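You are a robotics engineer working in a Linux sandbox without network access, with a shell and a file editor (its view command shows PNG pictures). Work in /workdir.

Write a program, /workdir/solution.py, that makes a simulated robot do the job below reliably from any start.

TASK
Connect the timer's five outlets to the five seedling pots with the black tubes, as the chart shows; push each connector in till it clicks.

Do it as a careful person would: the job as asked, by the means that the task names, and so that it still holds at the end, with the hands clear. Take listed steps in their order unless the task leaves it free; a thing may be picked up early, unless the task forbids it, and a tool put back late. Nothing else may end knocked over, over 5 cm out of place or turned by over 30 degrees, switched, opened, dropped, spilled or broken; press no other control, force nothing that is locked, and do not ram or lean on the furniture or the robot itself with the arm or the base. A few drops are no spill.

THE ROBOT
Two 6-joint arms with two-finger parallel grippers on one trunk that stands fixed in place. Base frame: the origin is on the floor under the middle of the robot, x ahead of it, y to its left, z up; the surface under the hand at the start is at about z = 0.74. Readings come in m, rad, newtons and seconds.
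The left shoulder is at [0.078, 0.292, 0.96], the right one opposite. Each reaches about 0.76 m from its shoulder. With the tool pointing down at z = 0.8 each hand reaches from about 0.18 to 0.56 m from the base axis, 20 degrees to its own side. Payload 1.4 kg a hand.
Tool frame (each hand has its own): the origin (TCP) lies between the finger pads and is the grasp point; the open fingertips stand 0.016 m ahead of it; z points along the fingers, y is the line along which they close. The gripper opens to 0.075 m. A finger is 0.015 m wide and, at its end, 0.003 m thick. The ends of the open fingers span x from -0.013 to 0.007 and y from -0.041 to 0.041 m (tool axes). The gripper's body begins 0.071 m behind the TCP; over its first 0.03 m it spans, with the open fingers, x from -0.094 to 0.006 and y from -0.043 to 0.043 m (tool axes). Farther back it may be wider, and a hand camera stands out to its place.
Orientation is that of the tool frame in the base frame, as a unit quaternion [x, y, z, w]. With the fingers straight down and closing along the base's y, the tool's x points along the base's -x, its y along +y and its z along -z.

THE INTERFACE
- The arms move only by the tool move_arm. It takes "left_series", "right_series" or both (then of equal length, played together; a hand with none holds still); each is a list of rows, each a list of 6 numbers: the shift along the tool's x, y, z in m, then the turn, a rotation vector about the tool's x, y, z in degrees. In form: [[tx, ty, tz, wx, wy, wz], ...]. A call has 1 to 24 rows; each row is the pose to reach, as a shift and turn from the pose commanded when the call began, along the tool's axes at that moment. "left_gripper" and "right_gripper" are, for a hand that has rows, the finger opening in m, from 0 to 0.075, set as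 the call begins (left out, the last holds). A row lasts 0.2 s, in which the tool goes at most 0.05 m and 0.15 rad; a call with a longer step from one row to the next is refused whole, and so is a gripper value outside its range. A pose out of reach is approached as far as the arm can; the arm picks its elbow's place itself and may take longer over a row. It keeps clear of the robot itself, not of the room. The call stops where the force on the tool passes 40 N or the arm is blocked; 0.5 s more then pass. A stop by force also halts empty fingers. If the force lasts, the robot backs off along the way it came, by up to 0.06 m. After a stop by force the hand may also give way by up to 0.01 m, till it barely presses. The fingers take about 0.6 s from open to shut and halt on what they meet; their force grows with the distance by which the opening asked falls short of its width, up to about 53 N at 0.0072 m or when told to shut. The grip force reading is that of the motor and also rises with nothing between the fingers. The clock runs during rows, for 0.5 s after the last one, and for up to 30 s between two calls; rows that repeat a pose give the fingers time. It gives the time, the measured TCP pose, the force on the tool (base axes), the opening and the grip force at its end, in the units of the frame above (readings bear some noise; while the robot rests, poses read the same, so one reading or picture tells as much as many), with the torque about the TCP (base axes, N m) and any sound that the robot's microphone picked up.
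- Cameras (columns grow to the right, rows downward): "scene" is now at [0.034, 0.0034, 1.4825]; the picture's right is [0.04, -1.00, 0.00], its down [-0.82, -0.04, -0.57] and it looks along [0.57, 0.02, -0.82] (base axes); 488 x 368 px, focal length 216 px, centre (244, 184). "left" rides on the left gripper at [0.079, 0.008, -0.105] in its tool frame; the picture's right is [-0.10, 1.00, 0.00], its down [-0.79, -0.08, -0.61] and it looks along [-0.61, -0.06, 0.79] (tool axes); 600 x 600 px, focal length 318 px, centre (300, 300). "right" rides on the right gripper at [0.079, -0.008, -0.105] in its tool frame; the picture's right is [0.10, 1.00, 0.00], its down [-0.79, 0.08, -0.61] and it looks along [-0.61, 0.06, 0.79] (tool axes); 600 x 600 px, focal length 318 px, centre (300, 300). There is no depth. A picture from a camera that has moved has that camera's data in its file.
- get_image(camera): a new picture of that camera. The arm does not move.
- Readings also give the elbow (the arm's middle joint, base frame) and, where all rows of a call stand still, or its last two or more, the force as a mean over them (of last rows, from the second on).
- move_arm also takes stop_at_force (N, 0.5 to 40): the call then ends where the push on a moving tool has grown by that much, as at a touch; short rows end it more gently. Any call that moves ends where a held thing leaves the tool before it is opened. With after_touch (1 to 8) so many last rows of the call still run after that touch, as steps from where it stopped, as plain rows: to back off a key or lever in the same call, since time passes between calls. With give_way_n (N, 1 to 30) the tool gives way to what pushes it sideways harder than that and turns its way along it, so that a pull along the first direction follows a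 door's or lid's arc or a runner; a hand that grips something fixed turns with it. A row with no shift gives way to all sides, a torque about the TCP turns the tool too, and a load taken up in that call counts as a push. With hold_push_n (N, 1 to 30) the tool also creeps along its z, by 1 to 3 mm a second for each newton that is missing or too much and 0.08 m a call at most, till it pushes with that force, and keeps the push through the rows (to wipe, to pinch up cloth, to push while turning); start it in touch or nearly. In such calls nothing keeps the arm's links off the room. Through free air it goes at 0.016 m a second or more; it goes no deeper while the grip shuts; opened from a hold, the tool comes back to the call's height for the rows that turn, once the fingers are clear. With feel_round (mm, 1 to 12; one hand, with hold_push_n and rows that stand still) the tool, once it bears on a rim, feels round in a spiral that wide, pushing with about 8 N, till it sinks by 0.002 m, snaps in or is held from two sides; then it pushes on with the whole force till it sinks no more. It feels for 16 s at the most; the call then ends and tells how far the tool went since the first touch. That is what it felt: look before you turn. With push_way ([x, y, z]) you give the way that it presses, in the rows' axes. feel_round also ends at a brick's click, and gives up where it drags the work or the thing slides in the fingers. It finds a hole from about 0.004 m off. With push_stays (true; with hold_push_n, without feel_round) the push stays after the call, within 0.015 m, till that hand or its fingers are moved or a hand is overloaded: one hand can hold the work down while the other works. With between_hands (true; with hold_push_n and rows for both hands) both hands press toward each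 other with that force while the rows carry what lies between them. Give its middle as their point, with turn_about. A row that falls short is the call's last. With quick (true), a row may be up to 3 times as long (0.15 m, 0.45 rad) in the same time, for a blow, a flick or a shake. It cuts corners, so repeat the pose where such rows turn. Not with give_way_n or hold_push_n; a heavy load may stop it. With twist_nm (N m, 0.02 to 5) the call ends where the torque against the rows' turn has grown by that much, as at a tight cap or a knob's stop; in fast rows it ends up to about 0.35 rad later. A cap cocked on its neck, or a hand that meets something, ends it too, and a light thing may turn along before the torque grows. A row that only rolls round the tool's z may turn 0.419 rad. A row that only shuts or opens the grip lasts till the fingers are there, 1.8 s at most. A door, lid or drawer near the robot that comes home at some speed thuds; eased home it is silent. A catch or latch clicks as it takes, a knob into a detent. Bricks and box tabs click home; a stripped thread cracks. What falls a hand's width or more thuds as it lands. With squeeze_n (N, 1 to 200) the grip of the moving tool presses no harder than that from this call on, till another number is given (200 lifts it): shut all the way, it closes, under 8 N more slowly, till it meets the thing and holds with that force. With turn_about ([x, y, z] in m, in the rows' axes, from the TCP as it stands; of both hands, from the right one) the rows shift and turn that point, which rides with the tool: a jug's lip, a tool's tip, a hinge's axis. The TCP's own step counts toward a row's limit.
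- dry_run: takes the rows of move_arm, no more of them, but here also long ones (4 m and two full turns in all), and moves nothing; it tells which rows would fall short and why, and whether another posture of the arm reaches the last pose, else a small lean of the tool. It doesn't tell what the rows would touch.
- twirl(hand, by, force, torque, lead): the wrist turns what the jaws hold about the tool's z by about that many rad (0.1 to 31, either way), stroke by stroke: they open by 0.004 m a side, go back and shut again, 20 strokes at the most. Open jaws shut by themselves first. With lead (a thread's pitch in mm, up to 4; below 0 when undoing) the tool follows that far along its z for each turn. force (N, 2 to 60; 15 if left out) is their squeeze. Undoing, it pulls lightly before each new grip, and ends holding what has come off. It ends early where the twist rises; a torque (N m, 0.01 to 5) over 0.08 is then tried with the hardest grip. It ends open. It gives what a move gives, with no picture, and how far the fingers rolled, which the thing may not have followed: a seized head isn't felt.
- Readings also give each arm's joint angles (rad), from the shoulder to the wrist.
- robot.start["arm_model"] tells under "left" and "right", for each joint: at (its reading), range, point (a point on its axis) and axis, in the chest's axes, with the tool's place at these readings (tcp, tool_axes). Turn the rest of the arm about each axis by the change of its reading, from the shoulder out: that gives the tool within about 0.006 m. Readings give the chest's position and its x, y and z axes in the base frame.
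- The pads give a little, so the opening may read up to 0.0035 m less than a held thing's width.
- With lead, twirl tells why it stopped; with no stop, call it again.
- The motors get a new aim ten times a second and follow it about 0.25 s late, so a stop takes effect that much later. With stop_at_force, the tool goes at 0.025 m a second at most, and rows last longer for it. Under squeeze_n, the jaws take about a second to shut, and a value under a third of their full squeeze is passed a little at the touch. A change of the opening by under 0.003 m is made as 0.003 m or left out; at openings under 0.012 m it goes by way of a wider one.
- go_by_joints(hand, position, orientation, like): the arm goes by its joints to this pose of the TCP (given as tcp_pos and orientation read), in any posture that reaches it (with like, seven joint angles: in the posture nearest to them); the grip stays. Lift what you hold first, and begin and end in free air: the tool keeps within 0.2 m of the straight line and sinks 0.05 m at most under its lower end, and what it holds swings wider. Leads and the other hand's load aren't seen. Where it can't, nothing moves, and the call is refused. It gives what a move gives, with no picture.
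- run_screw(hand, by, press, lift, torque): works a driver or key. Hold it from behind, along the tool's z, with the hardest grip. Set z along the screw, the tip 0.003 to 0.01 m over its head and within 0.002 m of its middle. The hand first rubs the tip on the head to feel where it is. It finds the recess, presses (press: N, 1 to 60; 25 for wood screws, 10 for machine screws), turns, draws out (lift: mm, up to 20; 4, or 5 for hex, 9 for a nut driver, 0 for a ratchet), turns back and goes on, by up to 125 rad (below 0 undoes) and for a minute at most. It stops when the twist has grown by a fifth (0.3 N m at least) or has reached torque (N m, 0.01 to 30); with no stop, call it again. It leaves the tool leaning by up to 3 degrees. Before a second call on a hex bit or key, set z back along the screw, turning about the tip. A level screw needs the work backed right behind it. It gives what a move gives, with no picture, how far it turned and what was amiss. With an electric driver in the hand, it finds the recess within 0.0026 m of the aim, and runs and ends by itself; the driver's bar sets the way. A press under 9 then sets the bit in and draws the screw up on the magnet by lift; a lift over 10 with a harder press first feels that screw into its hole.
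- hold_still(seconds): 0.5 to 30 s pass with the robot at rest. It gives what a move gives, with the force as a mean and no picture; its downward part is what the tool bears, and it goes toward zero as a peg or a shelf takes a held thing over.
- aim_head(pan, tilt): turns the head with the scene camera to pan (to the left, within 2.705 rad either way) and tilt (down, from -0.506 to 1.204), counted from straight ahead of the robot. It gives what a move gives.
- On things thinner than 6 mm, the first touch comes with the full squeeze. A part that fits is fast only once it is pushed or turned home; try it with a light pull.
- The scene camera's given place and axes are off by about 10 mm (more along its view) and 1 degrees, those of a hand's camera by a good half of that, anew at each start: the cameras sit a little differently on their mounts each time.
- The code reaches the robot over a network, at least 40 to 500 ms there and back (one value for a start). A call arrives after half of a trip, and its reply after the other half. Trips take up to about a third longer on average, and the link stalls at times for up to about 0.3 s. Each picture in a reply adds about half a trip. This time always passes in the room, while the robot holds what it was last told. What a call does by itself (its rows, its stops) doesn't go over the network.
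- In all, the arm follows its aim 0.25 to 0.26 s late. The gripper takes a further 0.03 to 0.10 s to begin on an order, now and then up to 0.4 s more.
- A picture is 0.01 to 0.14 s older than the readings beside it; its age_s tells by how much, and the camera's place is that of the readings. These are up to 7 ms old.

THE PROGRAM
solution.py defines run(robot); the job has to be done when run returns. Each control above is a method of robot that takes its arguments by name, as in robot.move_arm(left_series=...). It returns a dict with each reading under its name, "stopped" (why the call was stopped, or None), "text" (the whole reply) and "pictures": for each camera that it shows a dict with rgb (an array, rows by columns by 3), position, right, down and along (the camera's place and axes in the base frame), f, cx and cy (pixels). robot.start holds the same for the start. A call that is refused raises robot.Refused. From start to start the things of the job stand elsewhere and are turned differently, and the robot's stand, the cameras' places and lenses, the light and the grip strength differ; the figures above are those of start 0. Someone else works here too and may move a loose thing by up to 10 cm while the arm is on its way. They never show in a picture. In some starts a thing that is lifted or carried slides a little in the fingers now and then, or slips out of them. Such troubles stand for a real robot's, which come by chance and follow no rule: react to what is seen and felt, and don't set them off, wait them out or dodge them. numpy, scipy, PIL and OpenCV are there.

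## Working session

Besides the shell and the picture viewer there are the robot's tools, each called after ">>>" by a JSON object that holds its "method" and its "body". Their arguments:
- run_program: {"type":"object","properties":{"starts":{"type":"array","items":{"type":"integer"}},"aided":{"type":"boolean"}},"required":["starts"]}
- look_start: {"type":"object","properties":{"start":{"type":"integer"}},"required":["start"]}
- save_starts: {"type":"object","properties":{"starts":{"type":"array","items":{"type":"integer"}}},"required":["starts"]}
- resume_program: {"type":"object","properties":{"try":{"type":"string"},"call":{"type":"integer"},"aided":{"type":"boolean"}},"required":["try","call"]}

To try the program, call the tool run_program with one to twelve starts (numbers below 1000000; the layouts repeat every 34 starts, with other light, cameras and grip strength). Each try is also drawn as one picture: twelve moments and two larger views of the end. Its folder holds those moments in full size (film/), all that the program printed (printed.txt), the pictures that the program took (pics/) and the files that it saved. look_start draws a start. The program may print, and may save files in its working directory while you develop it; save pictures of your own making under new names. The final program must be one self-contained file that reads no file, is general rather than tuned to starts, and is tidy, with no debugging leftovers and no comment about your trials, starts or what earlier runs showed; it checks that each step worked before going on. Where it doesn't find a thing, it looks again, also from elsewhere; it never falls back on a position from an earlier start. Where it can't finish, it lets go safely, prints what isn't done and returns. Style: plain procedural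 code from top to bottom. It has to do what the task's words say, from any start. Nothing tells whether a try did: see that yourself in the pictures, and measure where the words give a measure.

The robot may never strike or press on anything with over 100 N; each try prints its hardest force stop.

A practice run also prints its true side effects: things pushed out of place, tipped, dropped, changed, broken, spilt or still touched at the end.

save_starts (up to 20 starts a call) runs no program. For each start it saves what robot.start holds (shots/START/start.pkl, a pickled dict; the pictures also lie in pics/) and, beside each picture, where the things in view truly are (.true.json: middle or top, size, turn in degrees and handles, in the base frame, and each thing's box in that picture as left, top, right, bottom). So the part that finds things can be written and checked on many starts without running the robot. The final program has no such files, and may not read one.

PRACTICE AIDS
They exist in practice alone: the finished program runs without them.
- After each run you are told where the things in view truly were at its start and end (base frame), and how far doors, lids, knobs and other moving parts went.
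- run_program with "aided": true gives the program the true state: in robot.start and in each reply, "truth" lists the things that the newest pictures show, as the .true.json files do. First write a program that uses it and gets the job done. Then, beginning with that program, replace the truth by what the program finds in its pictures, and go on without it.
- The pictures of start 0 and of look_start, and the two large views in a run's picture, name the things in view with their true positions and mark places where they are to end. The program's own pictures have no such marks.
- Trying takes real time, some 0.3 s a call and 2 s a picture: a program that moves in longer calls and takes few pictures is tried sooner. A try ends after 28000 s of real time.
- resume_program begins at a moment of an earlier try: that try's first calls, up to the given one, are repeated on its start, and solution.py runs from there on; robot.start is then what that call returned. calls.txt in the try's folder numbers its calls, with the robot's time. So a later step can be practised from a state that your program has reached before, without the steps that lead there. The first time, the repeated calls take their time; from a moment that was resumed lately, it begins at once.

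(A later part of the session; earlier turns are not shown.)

```bash
cd /workdir && ls dev dev/p tmp runs | head -120 && wc -l dev/p/*.py && cat dev/p/10_head.py dev/p/20_arm.py
```

```text
dev:
anchor.py
ba.py
ba2.py
base.py
base2.py
build.py
draw.py
fingers.py
fitboard.py
fitkin.py
fitkin2.py
kin.py
lg.sh
ortho.py
ov.py
p
sfm.py
stiff.py
x_collect.py

dev/p:
10_head.py
20_arm.py
30_cal.py
40_see.py
60_setup.py
70_plan.py
80_act.py
90_main.py

runs:
002_start1
004_start0
005_start0
005_start34
006_start0
007_start0
008_start0
009_start0
010_start0
011_start0
012_start0
013_start0
014_start10
014_start33
015_start0
015_start12
015_start13
015_start19
015_start2
015_start21
015_start23
015_start24
015_start26
015_start27
015_start31
015_start7
016_start0
016_start2
016_start23
017_start0
017_start2
017_start23

tmp:
a.png
ba.pkl
ba2.pkl
log.txt
scenes0.png
scenes12.png
scenes16.png
scenes24.png
scenes4.png
scenes8.png
show.py
t1.py
t10.py
t2.py
t3.py
t4.py
t5.py
t6.py
t7.py
t8.py
t9.py
tracks.pkl
  110 dev/p/10_head.py
  163 dev/p/20_arm.py
  180 dev/p/30_cal.py
  122 dev/p/40_see.py
   34 dev/p/60_setup.py
  102 dev/p/70_plan.py
  196 dev/p/80_act.py
   82 dev/p/90_main.py
  989 total
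"""Connect the drip timer's five outlets to the seedling pots as the chart shows.

The hand cameras are calibrated on the fingertips and on the board's ten holes. Then, line by line, one end of
a tube is picked up, tugged to see which connector is its other end, and both ends are pushed in till they click.
Lengths are in metres. A yaw of 0 points into the board (the base's +x).
"""
import itertools
from types import SimpleNamespace

import cv2
import numpy as np
from scipy.optimize import least_squares, linear_sum_assignment
from scipy.spatial.transform import Rotation
import pickle, os, traceback  #D
np.set_printoptions(precision=4, suppress=True, linewidth=220)  #D
LOG = open('log.txt', 'w') if 'runs' in os.getcwd() else None  #D
def note(*a): print(*a, file=LOG, flush=True)  #D
def mm(v): return (np.asarray(v) * 1000).round(1)  #D

SIDES = ('left', 'right')
OUTWARD = {'left': 1, 'right': -1}
OTHER = {'left': 'right', 'right': 'left'}
FORWARD, LEFT, UP = np.eye(3)

# The board, measured from the hole of outlet 3: outlets 1 to 5, then the pots' sockets from left to right.
HOLES = np.array([[0, 0.0362 * k, 0] for k in (2, 1, 0, -1, -2)]
                 + [[0, y, 0.032] for y in (0.2521, 0.1663, -0.1661, -0.2516, -0.3371)])
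TABLE_Z = 0.74
OUTLET_HEIGHT = 0.035

# A connector, along its axis from its middle: rings (station, radius) of the six-sided body and of the nipple.
BODY = ((-0.019, 0.0037), (-0.009, 0.007), (0.011, 0.007), (0.013, 0.0055))
NIPPLE = ((0.013, 0.0025), (0.0205, 0.0025), (0.023, 0.0018))
NOSE = 0.023
LYING_Z = TABLE_Z + 0.006

# The arms: the joints that exist, their stiffness (N m / rad) and how far friction lets them trail (rad).
JOINTS = [0, 1, 3, 4, 5, 6]
STIFFNESS = np.array([80.0, 80.0, 80.0, 10.0, 10.0, 10.0])
TRAIL = np.array([0.005, 0.012, 0.009, 0.009, 0.010, 0.008])
WRIST_HANGS = 3.17  # sum of the pitch joints at which the hand's weight swings through the wrist's backlash
WIDE = 0.075
FINGERTIP = np.array([0.0055, 0.0, 0.0157])  # the lowest corner of the fingers, in the tool frame
FLEX = 0.00033  # how far the links give for each newton of push

# The gripper's shape in the tool frame: a finger's (z, front edge, thickness), and corners of the body and camera.
FINGER = ((0.016, -0.005, 0.003), (0.006, -0.013, 0.005), (-0.004, -0.022, 0.007), (-0.017, -0.033, 0.013),
          (-0.031, -0.045, 0.021), (-0.047, -0.065, 0.03))
HAND = np.array([[x, side * y, z] for side in (-1, 1) for x, y, z in (
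    (-0.1, 0.05, -0.057), (-0.05, 0.05, -0.065), (0.006, 0.05, -0.071), (-0.1, 0.05, -0.11), (0.03, 0.04, -0.17), (0.1, 0.025, -0.112))])

# Ways of taking hold, as (cost, twist from the connector's heading, tilt, lean). Only the firm ones serve for pushing.
TILT = 36.0
FIRM_GRASPS = sorted((abs(twist) / 30 + abs(lean) / 10, twist, TILT, lean) for twist in (0, -15, 15, -30, 30) for lean in (0, -10, 10))
ANY_GRASPS = sorted((abs(twist) / 30 + abs(lean) / 14 + flip / 360 + (TILT - tilt) / 60, twist + flip, tilt, lean)
                    for twist in (0, -20, 20, -40, 40) for flip in (0, 180) for tilt in (TILT, 12.0) for lean in (0, -14, 14, -28, 28))

# Where the nipple is tried, as (y, z) from where the hole is seen.
SEARCH = 0.001 * np.array([(0, 0), (0, 0), (0, -1.6), (0, 1.6), (1.6, 0), (-1.6, 0), (0, -3), (0, 3)])

# One arm's part of the calibration, and how uncertain each number is at first.
OFFSETS, BACKLASH, LEAN, SHIFT = slice(0, 6), 6, slice(7, 9), slice(9, 12)
MOUNT_SHIFT, MOUNT_TURN, LOCAL = slice(12, 15), slice(15, 18), slice(18, 24)
ARM_SPREAD = np.repeat([0.04, 0.012, 0.015, 0.006, 0.012, 0.011, 0.0012, 0.003], [6, 1, 2, 3, 3, 3, 3, 3])
BOARD_SPREAD = np.array([0.025, 0.025, 0.002, 0.04])


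class GiveUp(Exception):
    """The job cannot be carried on."""


# ---------------------------------------------------------------- geometry

def turn(vector):
    return cv2.Rodrigues(np.asarray(vector, float))[0]


def turn_vector(matrix):
    return Rotation.from_matrix(matrix).as_rotvec()


def wrap(degrees):
    return (degrees + 180) % 360 - 180


def heading(yaw):
    return np.array([np.cos(np.radians(yaw)), np.sin(np.radians(yaw)), 0.0])


def tool_axes(yaw, tilt, lean=0.0):
    """Fingers down, tilted forward along the heading and leaned about it."""
    return Rotation.from_euler('ZXY', [yaw, lean, 180 - tilt], degrees=True).as_matrix()


def difference(one, other):
    """How far two sightings of a connector lie apart, with a turn of 25 degrees counted as a centimetre."""
    return np.linalg.norm((one.centre - other.centre)[:2]) + 0.0004 * abs(wrap(one.yaw - other.yaw))


def describe(job, c): return '(%.0f %.0f %.0f y%.0f c%.2f)' % (*(1000 * from_board(job, c.centre) + [0, 0, 29]), c.yaw, getattr(c, 'clutter', 0))  #D
def on_board(job, points, board=None):
    """Board coordinates to base coordinates."""
    board = job.cal[:4] if board is None else board
    return np.asarray(points) @ turn(UP * board[3]).T + board[:3]


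def from_board(job, points):
    return (np.asarray(points) - job.cal[:3]) @ turn(UP * job.cal[3])


# ---------------------------------------------------------------- arms

def new_arm(start, side):
    model = start['arm_model'][side]
    axes = np.array(model['axis'])[JOINTS]
    first = 4 + len(ARM_SPREAD) * SIDES.index(side)
    return SimpleNamespace(
        side=side, part=slice(first, first + len(ARM_SPREAD)), chest=np.array(start['chest position']),
        axes=axes / np.linalg.norm(axes, axis=1)[:, None], points=np.array(model['point'])[JOINTS],
        zero=np.array(model['at'])[JOINTS], limits=np.array(model['range'])[JOINTS].T, tcp=np.array(model['tcp']),
        tool=Rotation.from_matrix(np.array(model['tool_axes']).T).as_matrix(),
        command=np.array(start[side + '_joint angles'])[JOINTS], lag=np.array([TRAIL, -TRAIL]))


def kinematics(arm, q):
    """Nominal tool position, tool axes and Jacobian."""
    axes, points, rotation, origin = np.zeros((6, 3)), np.zeros((6, 3)), np.eye(3), arm.chest
    for j in range(6):
        axes[j], points[j] = rotation @ arm.axes[j], rotation @ arm.points[j] + origin
        rotation = rotation @ turn(arm.axes[j] * (q[j] - arm.zero[j]))
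        origin = points[j] - rotation @ arm.points[j]
    tcp = rotation @ arm.tcp + origin
    return tcp, rotation @ arm.tool, np.vstack([np.cross(axes, tcp - points).T, axes.T])


def calibrated(arm, cal, q):
    """Where the tool really is when the joints read q."""
    c = cal[arm.part]
    actual = q + c[OFFSETS]
    actual[3] += c[BACKLASH] * np.tanh((WRIST_HANGS - q[1:4].sum()) / 0.05)
    tcp, axes, jacobian = kinematics(arm, actual)
    lean, shoulder = turn([*c[LEAN], 0]), arm.chest + arm.points[0]
    return shoulder + lean @ (tcp - shoulder) + c[SHIFT] + c[LOCAL][:3], turn(c[LOCAL][3:]) @ lean @ axes, jacobian


def joints(job, side):
    return np.array(job.reading[side + '_joint angles'])[JOINTS]


def hand_pose(job, side):
    """The tool's real pose now; the TCP reading is finer than the joint readings."""
    arm, q = job.arms[side], joints(job, side)
    tcp, axes, _ = calibrated(arm, job.cal, q)
    return tcp + job.reading[side + '_tcp_pos'] - kinematics(arm, q)[0], axes


def solve(job, side, position, axes, q=None):
    """Joint readings for a real pose, within the limits and with the position first; also how far they miss it."""
    arm = job.arms[side]
    low, high = arm.limits + [[0.07], [-0.07]]
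    low[2] = 0.45
    if q is None:
        wrist = position - 0.17 * axes[:, 2] - 0.04 * axes[:, 0] - arm.points[0]
        q = np.array([-np.arctan2(wrist[1], wrist[0]), 0.6, 1.7, 0.6, 1.57, 0.0])
    weight = np.repeat([1.0, 0.08], 3)
    for _ in range(40):
        tcp, tool, jacobian = calibrated(arm, job.cal, q)
        error = np.r_[position - tcp, turn_vector(axes @ tool.T)] * weight
        jacobian, free = jacobian * weight[:, None], np.ones(6, bool)
        for _ in range(2):
            step = np.linalg.solve((jacobian * free).T @ (jacobian * free) + 2e-5 * np.eye(6), error @ jacobian * free)
            free &= ~(((q <= low) & (step < 0)) | ((q >= high) & (step > 0)))
        if np.abs(step).max() < 1e-4:
            break
        q = np.clip(q + step * min(1.0, 0.4 / np.abs(step).max()), low, high)
    return q, np.linalg.norm(error)


def play(job, paths, grip=None, speed=0.04):
    """Send commanded joint paths (one for each moving hand) as rows. Returns False if the robot stopped early."""
    poses = {}
    for side, path in paths.items():
        arm = job.arms[side]
        poses[side] = [(arm.command, *kinematics(arm, arm.command)[:2])]
        for q in path:
            last, tcp, tool = poses[side][-1]
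            goal = kinematics(arm, q)
            count = int(max(np.linalg.norm(goal[0] - tcp) / speed, np.linalg.norm(turn_vector(tool.T @ goal[1])) / 0.13,
                            np.abs(q - last).max() / 0.2)) + 1
            poses[side] += [(k, *kinematics(arm, k)[:2]) for k in np.linspace(last, q, count + 1)[1:]]
    length = max(len(series) for series in poses.values())
    job.heard = ''
    for first in range(0, length - 1, 24):
        call = {}
        for side, series in poses.items():
            series = (series + series[-1:] * length)[first:min(first + 25, length)]
            _, origin, frame = series[0]
            call[side + '_series'] = [[*map(float, (tcp - origin) @ frame),
                                       *map(float, np.degrees(turn_vector(frame.T @ tool)))] for _, tcp, tool in series[1:]]
            job.arms[side].command = series[-1][0]
            if grip is not None:
                call[side + '_gripper'] = float(grip)
        job.reading = job.robot.move_arm(**call)
        job.heard += str(job.reading.get('heard', ''))
        odd = [l for l in job.reading['text'].split('\n') if not l.startswith(('left_', 'right_', 'chest', 'head', 'time_s', 'left joints', 'right joints', 'truth', 'stops so far'))]  #D
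        job.calls += 1  #D
        if odd: note('   call', job.calls, 't', job.reading['time_s'], odd)  #D
        if job.reading['stopped'] or 'out of reach' in job.reading['text']:
            for side in paths:
                job.arms[side].command = joints(job, side) - job.arms[side].lag.mean(0)
            return False
    return True


def line_to(job, side, waypoints, speed=0.04):
    """Joint readings along straight lines through real poses, from where the hand is."""
    q, path = joints(job, side), []
    position, axes = hand_pose(job, side)
    for goal, goal_axes in waypoints:
        swing = turn_vector(goal_axes @ axes.T)
        count = int(max(np.linalg.norm(goal - position) / (0.95 * speed), np.linalg.norm(swing) / 0.12)) + 1
        for k in np.arange(1, count + 1) / count:
            q, _ = solve(job, side, position + k * (goal - position), turn(k * swing) @ axes, q)
            path.append(q)
        position, axes = goal, goal_axes
    return path


def lead(job, side, path):
    """Commands that bring the joints to these readings in spite of sag and friction, and the way each joint last goes."""
    arm, q = job.arms[side], joints(job, side)
    lag, way, commands = q - arm.command, np.zeros(6), []
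    lag = np.clip(lag, arm.lag.min(0) - 0.005, arm.lag.max(0) + 0.005)
    for goal in path:
        moves = np.abs(goal - q) > 0.003
        way = np.where(moves, np.sign(goal - q), way)
        lag = np.where(moves, np.where(way > 0, arm.lag[1], arm.lag[0]), lag)
        q = np.where(moves, goal, q)
        commands.append(goal - lag)
    return commands, way


def move(job, routes, grip=None, speed=0.04, free=True, rest=0):
    """Move hands through real poses. In free air the joints' lag is learned from where they come to rest."""
    led = {side: lead(job, side, line_to(job, side, route, speed)) for side, route in routes.items()}
    done = play(job, {side: path + path[-1:] * rest for side, (path, _) in led.items()}, grip, min(0.047, 1.5 * speed))
    for side, (_, way) in led.items() if done and free else ():
        arm = job.arms[side]
        surprise = joints(job, side) - arm.command - np.where(way > 0, arm.lag[1], arm.lag[0])
        arm.lag += np.clip(surprise, -0.015, 0.015) * np.abs(way) * np.array([0.25 - 0.1 * way, 0.25 + 0.1 * way])
        note('   moved', side, 'call', job.calls, 't', job.reading['time_s'], 'err', mm(hand_pose(job, side)[0] - routes[side][-1][0]), 'surprise', mm(surprise).round(0), way.astype(int))  #D
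    return done


def set_grip(job, side, opening):
    play(job, {side: [job.arms[side].command] * 3}, opening)
    return job.reading[side + '_opening']


def transit(job, side, position, axes, height=0.88):
    """Waypoints up to a clear height, across and down to a pose."""
    here, here_axes = hand_pose(job, side)
    if np.linalg.norm((position - here)[:2]) < 0.03:
        return [(position, axes)]
    route = [(np.r_[here[:2], height], here_axes)] if here[2] < height - 0.01 else []
    route += [(np.r_[position[:2], height], axes)] if position[2] < height - 0.01 else []
    return route + [(position, axes)]


def parking(job, side):
    return transit(job, side, np.array([0.27, 0.48 * OUTWARD[side], 1.02]), tool_axes(0, 10), 0.95)
```

```bash
cd /workdir && cat dev/p/30_cal.py dev/p/60_setup.py
```

```text
# ---------------------------------------------------------------- pictures and calibration

def project(view, points):
    local = (np.asarray(points) - view.position) @ view.axes
    return local[..., :2] / np.maximum(local[..., 2:], 0.01) * view.f + view.centre


def rectify(view, image, origin, down, across, shape):
    """Resample a picture on a plane: row i and column j lie at origin + i * down + j * across."""
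    i, j = np.indices(shape)[..., None]
    pixels = project(view, origin + i * down + j * across).astype(np.float32)
    return cv2.remap(image, pixels[..., 0], pixels[..., 1], cv2.INTER_LINEAR)


def new_view(picture):
    return SimpleNamespace(
        rgb=np.asarray(picture['rgb'], np.float32), f=picture['f'], centre=np.array([picture['cx'], picture['cy']]) - 0.5,
        position=np.array(picture['position']), axes=np.c_[picture['right'], picture['down'], picture['along']])


def placed(view, cal):
    """A hand camera's view at the pose that this calibration gives it."""
    c = cal[view.arm.part]
    tcp, tool, _ = calibrated(view.arm, cal, view.q)
    return SimpleNamespace(**{**vars(view), 'tcp': tcp + tool @ view.fine, 'tool': tool,
                              'position': tcp + tool @ (view.mount + c[MOUNT_SHIFT]),
                              'axes': tool @ turn(c[MOUNT_TURN]) @ view.mount_axes})


def take_picture(job, side):
    reply = job.robot.get_image(camera=side)
    view = new_view(reply['pictures'][side])
    job.calls += 1  #D
    view.truth = reply.get('truth'); view.call = job.calls; view.opening = job.reading[side + '_opening']  #D
    view.arm, view.q = job.arms[side], joints(job, side)
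    tcp, tool, _ = kinematics(view.arm, view.q)
    view.mount, view.mount_axes = (view.position - tcp) @ tool, tool.T @ view.axes
    view.fine = (job.reading[side + '_tcp_pos'] - tcp) @ tool
    if LOG: pickle.dump((SimpleNamespace(**{**vars(view), 'rgb': view.rgb.astype(np.uint8)}), job.cal, job.cov, {k: v for k, v in job.reading.items() if k not in ('pictures', 'truth', 'text')}), open('view%04d.pkl' % job.calls, 'wb'))  #D
    return view


def slopes(predict, cal, arm):
    value = predict(cal).ravel()
    jacobian = np.zeros((len(value), len(cal)))
    for k in [*range(4), *range(len(cal))[arm.part]]:
        jacobian[:, k] = (predict(cal + 1e-5 * np.eye(len(cal))[k]).ravel() - value) / 1e-5
    return value, jacobian


def absorb(job, arm, predict, measured, noise):
    """Iterated Kalman update of the calibration with measured pixels."""
    cal = job.cal
    for _ in range(3):
        value, jacobian = slopes(predict, cal, arm)
        gain = np.linalg.solve(jacobian @ job.cov @ jacobian.T + noise ** 2 * np.eye(len(value)), jacobian @ job.cov).T
        cal = job.cal + gain @ (np.ravel(measured) - value + jacobian @ (cal - job.cal))
    cov = job.cov - gain @ jacobian @ job.cov
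    job.cal, job.cov = cal, (cov + cov.T) / 2
    note('   absorbed', len(value) // 2, 'points, rms px', np.sqrt(np.mean((predict(cal).ravel() - np.ravel(measured)) ** 2)).round(2), 'local', mm(cal[arm.part][LOCAL]))  #D


def find_dots(job, view):
    """Pixels of dark dots in a light surround, of the holes' size, on the plane of the board's face."""
    step = 0.0005
    origin = on_board(job, [0, 0.36, 0.1])
    down, across = -UP * step, (on_board(job, -LEFT) - on_board(job, 0 * LEFT)) * step
    face = cv2.GaussianBlur(rectify(view, view.rgb[..., 0] + view.rgb[..., 2], origin, down, across, (340, 1620)), (0, 0), 1.2)
    i, j = np.indices((25, 25)) - 12
    radius = np.hypot(i, j)
    ring = cv2.erode(face, (np.abs(radius - 11) < 0.8).astype(np.uint8))
    core = cv2.filter2D(face, -1, (radius < 4) / np.sum(radius < 4))
    contrast = (ring - core) / (ring + core + 20)
    dots = []
    for row, column in np.argwhere((contrast > 0.07) & (contrast == cv2.dilate(contrast, np.ones((15, 15))))):
        spot = np.array([column, row], float)
        for _ in range(4):
            patch = cv2.getRectSubPix(face, (25, 25), tuple(spot))
            weight = np.clip(0.8 * ring[row, column] + 0.2 * core[row, column] - patch, 0, None) * (radius < 10.5) + 1e-9
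            spot += np.array([np.sum(weight * j), np.sum(weight * i)]) / weight.sum()
        dots.append(project(view, origin + spot[1] * down + spot[0] * across))
    return np.array(dots).reshape(-1, 2)


def match_dots(expected, spread, dots, candidates):
    """The likeliest pairing of holes with dots: each single pair is tried and extended greedily."""
    def likelihoods(mean, cov, pairs):
        scores = np.full((len(HOLES), len(dots)), -np.inf)
        for h in set(candidates) - set(pairs):
            block = cov[2 * h:2 * h + 2, 2 * h:2 * h + 2]
            miss = dots - mean[2 * h:2 * h + 2]
            distance = np.sum(miss @ np.linalg.inv(block) * miss, axis=1)
            scores[h] = np.where(distance < 20, 8 - 0.5 * distance - 0.5 * np.log(np.linalg.det(block)), -np.inf)
        scores[:, list(pairs.values())] = -np.inf
        return scores

    best, best_total = {}, 3.0
    for h, d in np.argwhere(np.isfinite(likelihoods(expected, spread, {}))):
        mean, cov, pairs, total = expected, spread, {}, 0.0
        scores = likelihoods(mean, cov, pairs)
        while not pairs or scores[h, d] > 0:
            total, pairs[h], rows = total + scores[h, d], d, slice(2 * h, 2 * h + 2)
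            gain = cov[:, rows] @ np.linalg.inv(cov[rows, rows])
            mean, cov = mean + gain @ (dots[d] - mean[rows]), cov - gain @ cov[rows]
            scores = likelihoods(mean, cov, pairs)
            h, d = np.unravel_index(scores.argmax(), scores.shape)
        if total > best_total:
            best, best_total = pairs, total
    return best


def register(job, view):
    """Refine the calibration on the free holes that a picture shows. Returns the placed view, with their pixels."""
    local = np.arange(len(job.cal))[view.arm.part][LOCAL]
    job.cal, job.cov = job.cal.copy(), job.cov.copy()
    job.cal[local], job.cov[local], job.cov[:, local] = 0, 0, 0
    job.cov[local, local] = ARM_SPREAD[LOCAL] ** 2 * (9 if abs(view.q[1:4].sum() - WRIST_HANGS) < 0.12 else 1)

    def predict(cal):
        return project(placed(view, cal), on_board(job, HOLES, cal[:4]))

    expected, jacobian = slopes(predict, job.cal, view.arm)
    candidates = [h for h in range(len(HOLES)) if h not in job.plugged and np.abs(expected[2 * h:2 * h + 2] - 300).max() < 380]
    dots = find_dots(job, placed(view, job.cal))
    pairs = match_dots(expected, jacobian @ job.cov @ jacobian.T + np.eye(len(expected)), dots, candidates)
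    note('   holes', view.arm.side, 'call', view.call, sorted(map(int, pairs)), 'of', len(dots), 'dots')  #D
    if pairs:
        absorb(job, view.arm, lambda cal: predict(cal)[list(pairs)], dots[list(pairs.values())], 0.4)
    view = placed(view, job.cal)
    view.holes = {h: dots[d] for h, d in pairs.items()}
    return view


def find_fingertips(views):
    """Pixels of the two open fingertips: the gripper is what stays dark in all of a hand's pictures."""
    light = np.max([cv2.GaussianBlur(view.rgb.max(2), (0, 0), 0.6) for view in views], axis=0)
    level = 0.5 * (np.median(light[480:580, 240:360]) + np.percentile(light[160:300, 130:470], 30))
    dark = cv2.resize(light, None, fx=4, fy=4, interpolation=cv2.INTER_CUBIC) < level
    labels = cv2.connectedComponents(cv2.morphologyEx(dark.astype(np.uint8), cv2.MORPH_OPEN, np.ones((7, 7))))[1]
    gripper = labels == np.bincount(labels[1900:2300, 960:1440].ravel())[1:].argmax() + 1
    tips = []
    for columns in (slice(0, 1200), slice(1200, 2400)):
        rows, across = np.nonzero(gripper[:, columns])
        end = rows < rows.min() + 10
        tips.append([(across[end].mean() + columns.start + 0.5) / 4 - 0.5, rows.min() / 4 - 0.5])
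    return np.array(tips)


def calibrate_mount(job, views):
    tips = FINGERTIP + np.outer([-0.5, 0.5], LEFT) * (job.reading[views[0].arm.side + '_opening'] + 0.0032)

    def predict(cal):
        view = placed(views[-1], cal)
        return project(view, view.tcp + tips @ view.tool.T)

    found = find_fingertips(views)
    note('   tips', found.ravel(), predict(job.cal).ravel())  #D
    if np.abs(found - predict(job.cal)).max() > 110 or abs(np.diff(found - predict(job.cal), axis=0)[0, 1]) > 8:
        return False
    absorb(job, views[0].arm, predict, found, 0.5)
    return True


def find_board(job):
    """The rough place of outlet 3, from the green timer in the head camera's picture."""
    for pan, tilt in ((0.0, 0.95), (0.4, 0.85), (-0.4, 0.85), (0.0, 0.7)):
        job.reading = job.robot.aim_head(pan=pan, tilt=tilt)
        view = new_view(job.robot.get_image(camera='scene')['pictures']['scene'])
        job.calls += 2  #D
        origin, step = np.array([0.85, 0.6, TABLE_Z + 0.06]), 0.004
        top = rectify(view, view.rgb, origin, -FORWARD * step, -LEFT * step, (160, 300))
        green = np.clip(((top[..., 1] - top[..., [0, 2]].max(2)) / (top.sum(2) + 30) - 0.04) / 0.05, 0, 1)
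        score = cv2.blur(green, (48, 22)) - 1.3 * (cv2.blur(green, (72, 36)) - 0.407 * cv2.blur(green, (48, 22)))
        row, column = np.unravel_index(score.argmax(), score.shape)
        note('board score', score.max(), origin[0] - row * step - 0.02, origin[1] - column * step)  #D
        if score.max() > 0.4:
            return np.array([origin[0] - row * step - 0.02, origin[1] - column * step, TABLE_Z + OUTLET_HEIGHT, 0.0])
    raise GiveUp('the timer was not found')


# ---------------------------------------------------------------- getting to know the place

def look_from(job, side, place, yaw, tilt):
    """Take a picture with the hand at a place given as (x, y from outlet 3, height over the floor)."""
    position = np.r_[on_board(job, [place[0], place[1], 0])[:2], place[2]]
    move(job, {side: transit(job, side, position, tool_axes(yaw, tilt), 0.0)}, WIDE, rest=1)
    return register(job, take_picture(job, side))


def calibrate_hand(job, side):
    """Look at the board from several sides. Returns the views."""
    out, views = OUTWARD[side], []
    for shift in (0.0, -0.03, 0.02):
        for x, y, z, yaw, tilt in ((-0.16, 0.13, 0.92, 0, 25), (-0.12, 0.0, 0.87, -10, 36),
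                                   (-0.12, 0.14, 0.87, 35, 30), (-0.11, 0.25, 0.86, -15, 36), (-0.08, 0.08, 1.04, -10, 55)):
            views.append(look_from(job, side, (x + shift, (y + shift) * out, z - shift), yaw * out, tilt))
        if sum(len(view.holes) >= 3 for view in views) >= 3 and calibrate_mount(job, views):
            return views
    raise GiveUp('the %s camera could not be calibrated on the board' % side)


def overhead(job, side):
    position = on_board(job, [-0.23, 0.24 * OUTWARD[side], 0])
    return transit(job, side, np.array([max(position[0], 0.23), position[1], 1.02]), tool_axes(0, 12), 0.92)


def new_job(robot):
    return SimpleNamespace(
        robot=robot, reading=robot.start, heard='', arms={side: new_arm(robot.start, side) for side in SIDES},
        calls=0,  #D
        cal=np.zeros(4 + 2 * len(ARM_SPREAD)), cov=np.diag(np.r_[BOARD_SPREAD, ARM_SPREAD, ARM_SPREAD] ** 2),
        plugged=set(), failures=[], free=[], above={}, hands=[])
```

```bash
cd /workdir && cat dev/p/40_see.py dev/p/70_plan.py
```

```text
# ---------------------------------------------------------------- seeing connectors

def classify(view):
    """Adds for each pixel its share of orange, how lit it is, and its weight: a dark one may be a tube in front."""
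    rgb = view.rgb / view.arm.gray
    orange = (rgb[..., 0] - rgb[..., 2]) / 1.24
    total = rgb[..., 2] + 0.64 * orange
    view.orange = np.clip(orange / np.maximum(total, 0.6), 0, 1).astype(np.float32)
    view.lit = np.clip((total - 0.35) / 0.35, 0, 1).astype(np.float32)
    view.weight, view.bare = np.maximum(view.lit, 0.4), view.lit * (1 - view.orange)
    return view


def connector_axes(yaw, pitch=0.0):
    return Rotation.from_euler('ZY', [yaw, -pitch], degrees=True).as_matrix()


def silhouette(view, centre, axes, pixels):
    """Signed distance of pixels from a connector's outline."""
    angles = np.radians(np.arange(0, 360, 60))
    distance = np.inf
    for rings in (BODY, NIPPLE):
        points = np.array([[station, radius * np.cos(a), radius * np.sin(a)] for station, radius in rings for a in angles])
        corners = project(view, centre + points @ axes.T)
        corners = corners[cv2.convexHull(corners.astype(np.float32), returnPoints=False)[:, 0]]
        normals = (np.roll(corners, -1, 0) - corners)[:, ::-1] * [1, -1]
        normals /= np.linalg.norm(normals, axis=1)[:, None] + 1e-9
        distance = np.minimum(distance, (pixels @ normals.T - np.sum(normals * corners, axis=1)).max(1))
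    return distance


def fit_connector(view, centre, axes, spread):
    """Fit the outline to the picture. spread: how far it may shift along (m) and turn about (rad) its own axes."""
    middle = project(view, centre)
    scale = view.f / max(np.linalg.norm(centre - view.position), 0.08)
    low, high = np.clip([middle - 0.05 * scale, middle + 0.05 * scale], 0, 599).astype(int)
    pixels = np.mgrid[low[0]:high[0] + 1, low[1]:high[1] + 1].reshape(2, -1).T
    pixels = pixels[silhouette(view, centre, axes, pixels) < 0.009 * scale + 2]
    orange, weight = view.orange[pixels[:, 1], pixels[:, 0]], view.weight[pixels[:, 1], pixels[:, 0]]

    def pose(p):
        return centre + axes @ (p * spread)[:3], axes @ turn([0, *(p * spread)[4:]]) @ turn(p[3] * spread[3] * FORWARD)

    def misfit(p):
        return np.r_[(0.5 - 0.5 * np.tanh(silhouette(view, *pose(p), pixels) / 1.1) - orange) * weight, p]

    best = least_squares(misfit, np.full(6, 1e-3), method='lm', xtol=1e-3, ftol=1e-3, max_nfev=140)
    centre, axes = pose(best.x)
    distance = silhouette(view, centre, axes, pixels)
    inside, border = distance < 0, (distance > 0.7) & (distance < 0.7 + 0.003 * scale)
    return SimpleNamespace(
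        centre=centre, axes=axes, yaw=np.degrees(np.arctan2(axes[1, 0], axes[0, 0])), pixels=pixels[distance < 1],
        misfit=best.cost - 0.5 * np.sum((orange * weight) ** 2), score=np.sum(weight * (2 * orange - 1) * inside) / max(inside.sum(), 150e-6 * scale ** 2),
        spill=np.sum((weight * orange)[border]) / max(border.sum(), 1), distance=view.f / scale, side=view.arm.side)


def fit_held(view, centre, axes):
    """The same for a connector in the hand's own fingers, which is seen from behind, in their shade and past its tube."""
    tint = cv2.GaussianBlur(view.rgb @ ([1, 0, -1] / view.arm.gray), (0, 0), 0.5)
    view.orange = np.clip(2.5 * tint / np.clip(cv2.dilate(tint, np.ones((5, 5))), 0.3, 0.6) - 0.6, 0, 1)
    view.weight = np.ones_like(tint)
    ends = project(view, centre + np.outer([-0.019, -0.03], axes[:, 0])).round().astype(int)
    cv2.line(view.weight, tuple(map(int, ends[0])), tuple(map(int, ends[1])), 0, 20)
    fits = [fit_connector(view, centre, axes @ turn(roll * FORWARD), [0.002, 0.0007, 0.002, 0.15, 0.04, 0.02]) for roll in (0, 0.52)]
    return min(fits, key=lambda fit: fit.misfit)


def sample(view, image, connector, stations, offsets):
    """The mean of a picture over a grid of places along and beside a connector."""
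    points = np.array([[s, o, -0.002] for s in stations for o in offsets])
    pixels = np.clip(project(view, connector.centre + points @ connector.axes.T).round(), 0, 599).astype(int)
    return image[pixels[:, 1], pixels[:, 0]].mean()


def orange_bars(view, origin, shape, step=0.0015):
    """Places and directions of connector-sized orange bars on the table, the clearest first."""
    top = rectify(view, view.weight * (2 * view.orange - 1), origin, -FORWARD * step, -LEFT * step, shape)
    grid = -step * (np.moveaxis(np.indices((31, 31)), 0, 2) - 15)
    scores = []
    for yaw in range(0, 180, 15):
        along, across = np.abs(grid @ heading(yaw)[:2]), np.abs(grid @ heading(yaw + 90)[:2])
        body, flanks = (along < 0.014) & (across < 0.0055), (along < 0.014) & (np.abs(across - 0.0115) < 0.0025)
        scores.append(cv2.filter2D(top, -1, body / body.sum() - 0.3 * flanks / flanks.sum()))
    best = np.max(scores, axis=0)
    peaks = sorted(np.argwhere((best > 0.4) & (best == cv2.dilate(best, np.ones((9, 9))))), key=lambda peak: -best[tuple(peak)])
    return [(origin - step * np.array([i, j, 0]), 15 * np.argmax([s[i, j] for s in scores])) for i, j in peaks]


def find_connectors(job, view, near=None):
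    """The connectors that lie free in front of the board, or only those within a few centimetres of a place."""
    classify(view)
    origin, shape = (job.cal[:2] + [0.15, 0.68], (400, 860)) if near is None else (near[:2] + 0.075, (100, 100))
    for h in job.plugged:
        ends = project(view, on_board(job, HOLES[h] + [[0.004, 0, 0], [-0.03, 0, 0]])).round().astype(int)
        width = 0.02 * view.f / np.linalg.norm(on_board(job, HOLES[h]) - view.position)
        cv2.line(view.weight, tuple(map(int, ends[0])), tuple(map(int, ends[1])), 0, int(width) + 2)
    found = []
    for _ in range(2):
        for centre, yaw in orange_bars(view, np.r_[origin, LYING_Z], shape):
            x, y, _ = from_board(job, centre)
            column, row = np.clip(project(view, centre).round(), 0, 599).astype(int)
            if (x > -0.002 and -0.4 < y < 0.31) or view.weight[row, column] == 0:
                continue
            fits = [fit_connector(view, centre + shift * heading(way), connector_axes(way), [0.01, 0.01, 0.005, 0, 0.12, 0.4])
                    for way in (yaw, yaw + 180) for shift in (-0.002, 0.008)]
            fit = max(fits, key=lambda f: f.score - 2 * f.spill - 0.2 * sample(view, view.lit, f, [-0.022, -0.025, -0.028], [0]))
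            if fit.score > 0.35:
                fit.clutter = fit.spill + 1 - sample(view, view.lit, fit, np.linspace(-0.012, 0.012, 7), [-0.017, -0.012, 0, 0.012, 0.017])
                view.weight[fit.pixels[:, 1], fit.pixels[:, 0]] = 0
                found.append(fit)
    return found


def merge(sightings):
    """One entry for each connector, from the nearer and clearer view."""
    merged = []
    for new in sorted(sightings, key=lambda c: c.distance / c.score):
        if all(old.side == new.side or np.linalg.norm((old.centre - new.centre)[:2]) > 0.025 for old in merged):
            merged.append(new)
    return merged


# ---------------------------------------------------------------- choosing what to do

def collides(job, position, axes, opening, margin=0.004):
    """Whether the gripper at this pose would touch the table, the board or a connector that is plugged in."""
    fingers = [[x, side * (opening / 2 + thickness), z] for z, front, thickness in FINGER for x in (0.006, front) for side in (-1, 1)]
    x, y, z = from_board(job, position + np.vstack([fingers, HAND]) @ axes.T).T
    top = np.where((np.abs(y + 0.045) < 0.355) & (x > -margin), np.where(x > 0.015, 0.105, 0.046), -1.0)
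    for hole in HOLES[list(job.plugged)]:
        top = np.where((x > -0.05) & (np.abs(y - hole[1]) < 0.012), np.maximum(top, hole[2] + 0.01), top)
    return np.any(z < top) or np.any(z[len(fingers):] < 0.012 - OUTLET_HEIGHT)


def reaches(job, side, position, axes):
    return solve(job, side, position, axes)[1] < 0.002


def grasp_pose(connector, grasp):
    """The fingertips stand on the table beside the connector, a little behind its middle."""
    yaw = connector.yaw + grasp.twist
    axes = tool_axes(yaw, grasp.tilt, grasp.lean)
    drop = 0.0062 - 0.006 * abs(np.sin(np.radians(grasp.lean)))
    return connector.centre - 0.0037 * heading(connector.yaw) - drop * UP - axes @ FINGERTIP, axes


def find_grasp(job, connector, sides, styles):
    """The best of these ways of taking hold that one of the hands can make."""
    options = []
    for side in sides:
        awkward = np.clip(-OUTWARD[side] * (connector.centre[1] / 0.3 + 0.5 * heading(connector.yaw)[1]), -0.3, 2)
        for cost, twist, tilt, lean in styles:
            failed = sum(1.0 + 1.5 * (tried == (side, twist, tilt, lean)) for place, tried in job.failures
                         if np.linalg.norm(place - connector.centre) < 0.02 and tried[0] == side)
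            opening = 0.026 + 0.0002 * abs(wrap(2 * twist) / 2) - 0.0001 * abs(lean)
            options.append(SimpleNamespace(side=side, twist=twist, tilt=tilt, lean=lean, opening=opening, cost=cost + awkward + failed))
    for grasp in sorted(options, key=lambda option: option.cost):
        position, axes = grasp_pose(connector, grasp)
        if not collides(job, position, axes, grasp.opening) and reaches(job, grasp.side, position, axes):
            return grasp
    return None


def hands_for(job, hole):
    position, axes = on_board(job, HOLES[hole] + [-0.025, 0, 0.01]), tool_axes(np.degrees(job.cal[3]), TILT)
    return [side for side in SIDES if reaches(job, side, position, axes)]


def choose_first_end(job, line):
    """A connector near the board and clear of others, and the socket of the line that lies on its side."""
    options = []
    for hole, other in (line, line[::-1]):
        for connector in job.free:
            side = 'left' if heading(connector.yaw)[1] > 0 else 'right'
            if side in job.hands[hole]:
                grasp = find_grasp(job, connector, [side], FIRM_GRASPS)
                crossed = (HOLES[hole, 1] - HOLES[other, 1]) * OUTWARD[side] < 0
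                troubles = sum(np.linalg.norm(place - connector.centre) < 0.05 for place, _ in job.failures)
                cost = (-10 * from_board(job, connector.centre)[0] + 4 * connector.clutter + 4 * crossed + 0.7 * (hole > other)
                        + (0.4 * grasp.cost if grasp else 1.2) + troubles)
                options.append((cost, connector, hole, grasp))
    if not options:
        return (job.free[0], line[0], None) if job.free else (None, None, None)
    return min(options, key=lambda option: option[0])[1:]


def choose_spot(job, side, connector, pose, hole, anchor):
    """A clear place, within the tube's length, where the held connector can be laid for a hand that reaches the hole."""
    (tcp, tool), spots = pose, []
    for x, y, yaw in itertools.product((-0.08, -0.12, -0.16, -0.2), np.arange(-0.36, 0.45, 0.03), (*range(-90, 91, 30), None)):
        yaw = connector.yaw if yaw is None else yaw
        spot = SimpleNamespace(centre=np.r_[on_board(job, [x, y, 0])[:2], LYING_Z], yaw=yaw, axes=connector_axes(yaw))
        shift, view = spot.centre - connector.centre, job.above['left' if y > 0 else 'right']
        if anchor is None or np.linalg.norm(spot.centre - 0.1 * heading(yaw) - anchor) < 0.33:
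            clutter = 1 - sample(view, view.bare, spot, np.linspace(-0.03, 0.035, 9), np.linspace(-0.025, 0.025, 9))
            visits = sum(np.linalg.norm(spot.centre - place) < 0.05 for place, _ in job.failures)
            spot.cost = (8 * np.linalg.norm(shift) - 6 * min(0, shift @ heading(connector.yaw)) + 8 * clutter + visits
                         + abs(wrap(yaw - connector.yaw)) / 50)
            spots.append(spot)
    fallback = None
    for spot in sorted(spots, key=lambda spot: spot.cost)[:250]:
        swing = turn(UP * np.radians(spot.yaw - connector.yaw))
        position, axes = spot.centre + swing @ (tcp - connector.centre), swing @ tool
        if not collides(job, position, axes, 0.03) and reaches(job, side, position, axes):
            fallback = fallback or (spot, position, axes)
            if find_grasp(job, spot, job.hands[hole], FIRM_GRASPS[:3]):
                return spot, position, axes
    return fallback or (connector, tcp, tool)


def follow(job, before, mate, anchor):
    """The connectors now seen that may be the mate, the likeliest first; the others are taken to stay in place."""
    ranked = []
    for candidate in [None] + [c for c in job.free if np.linalg.norm(c.centre - anchor) < 0.52]:
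        rest = [c for c in job.free if c is not candidate]
        steps = np.array([difference(old, new) for old in before for new in rest]).reshape(len(before), len(rest))
        costs = np.minimum(np.log1p((steps / 0.006) ** 2) - 8, 0)
        own = 0.6 * np.log1p((difference(mate, candidate) / 0.02) ** 2) - 6.5 if candidate else 0
        ranked.append((costs[linear_sum_assignment(costs)].sum() + own, candidate))
    ranked.sort(key=lambda entry: entry[0])
    note('   follow', [(round(cost - ranked[0][0], 1), c and describe(job, c)) for cost, c in ranked[:3]])  #D
    return [candidate for cost, candidate in ranked if cost < ranked[0][0] + 1.5]
```

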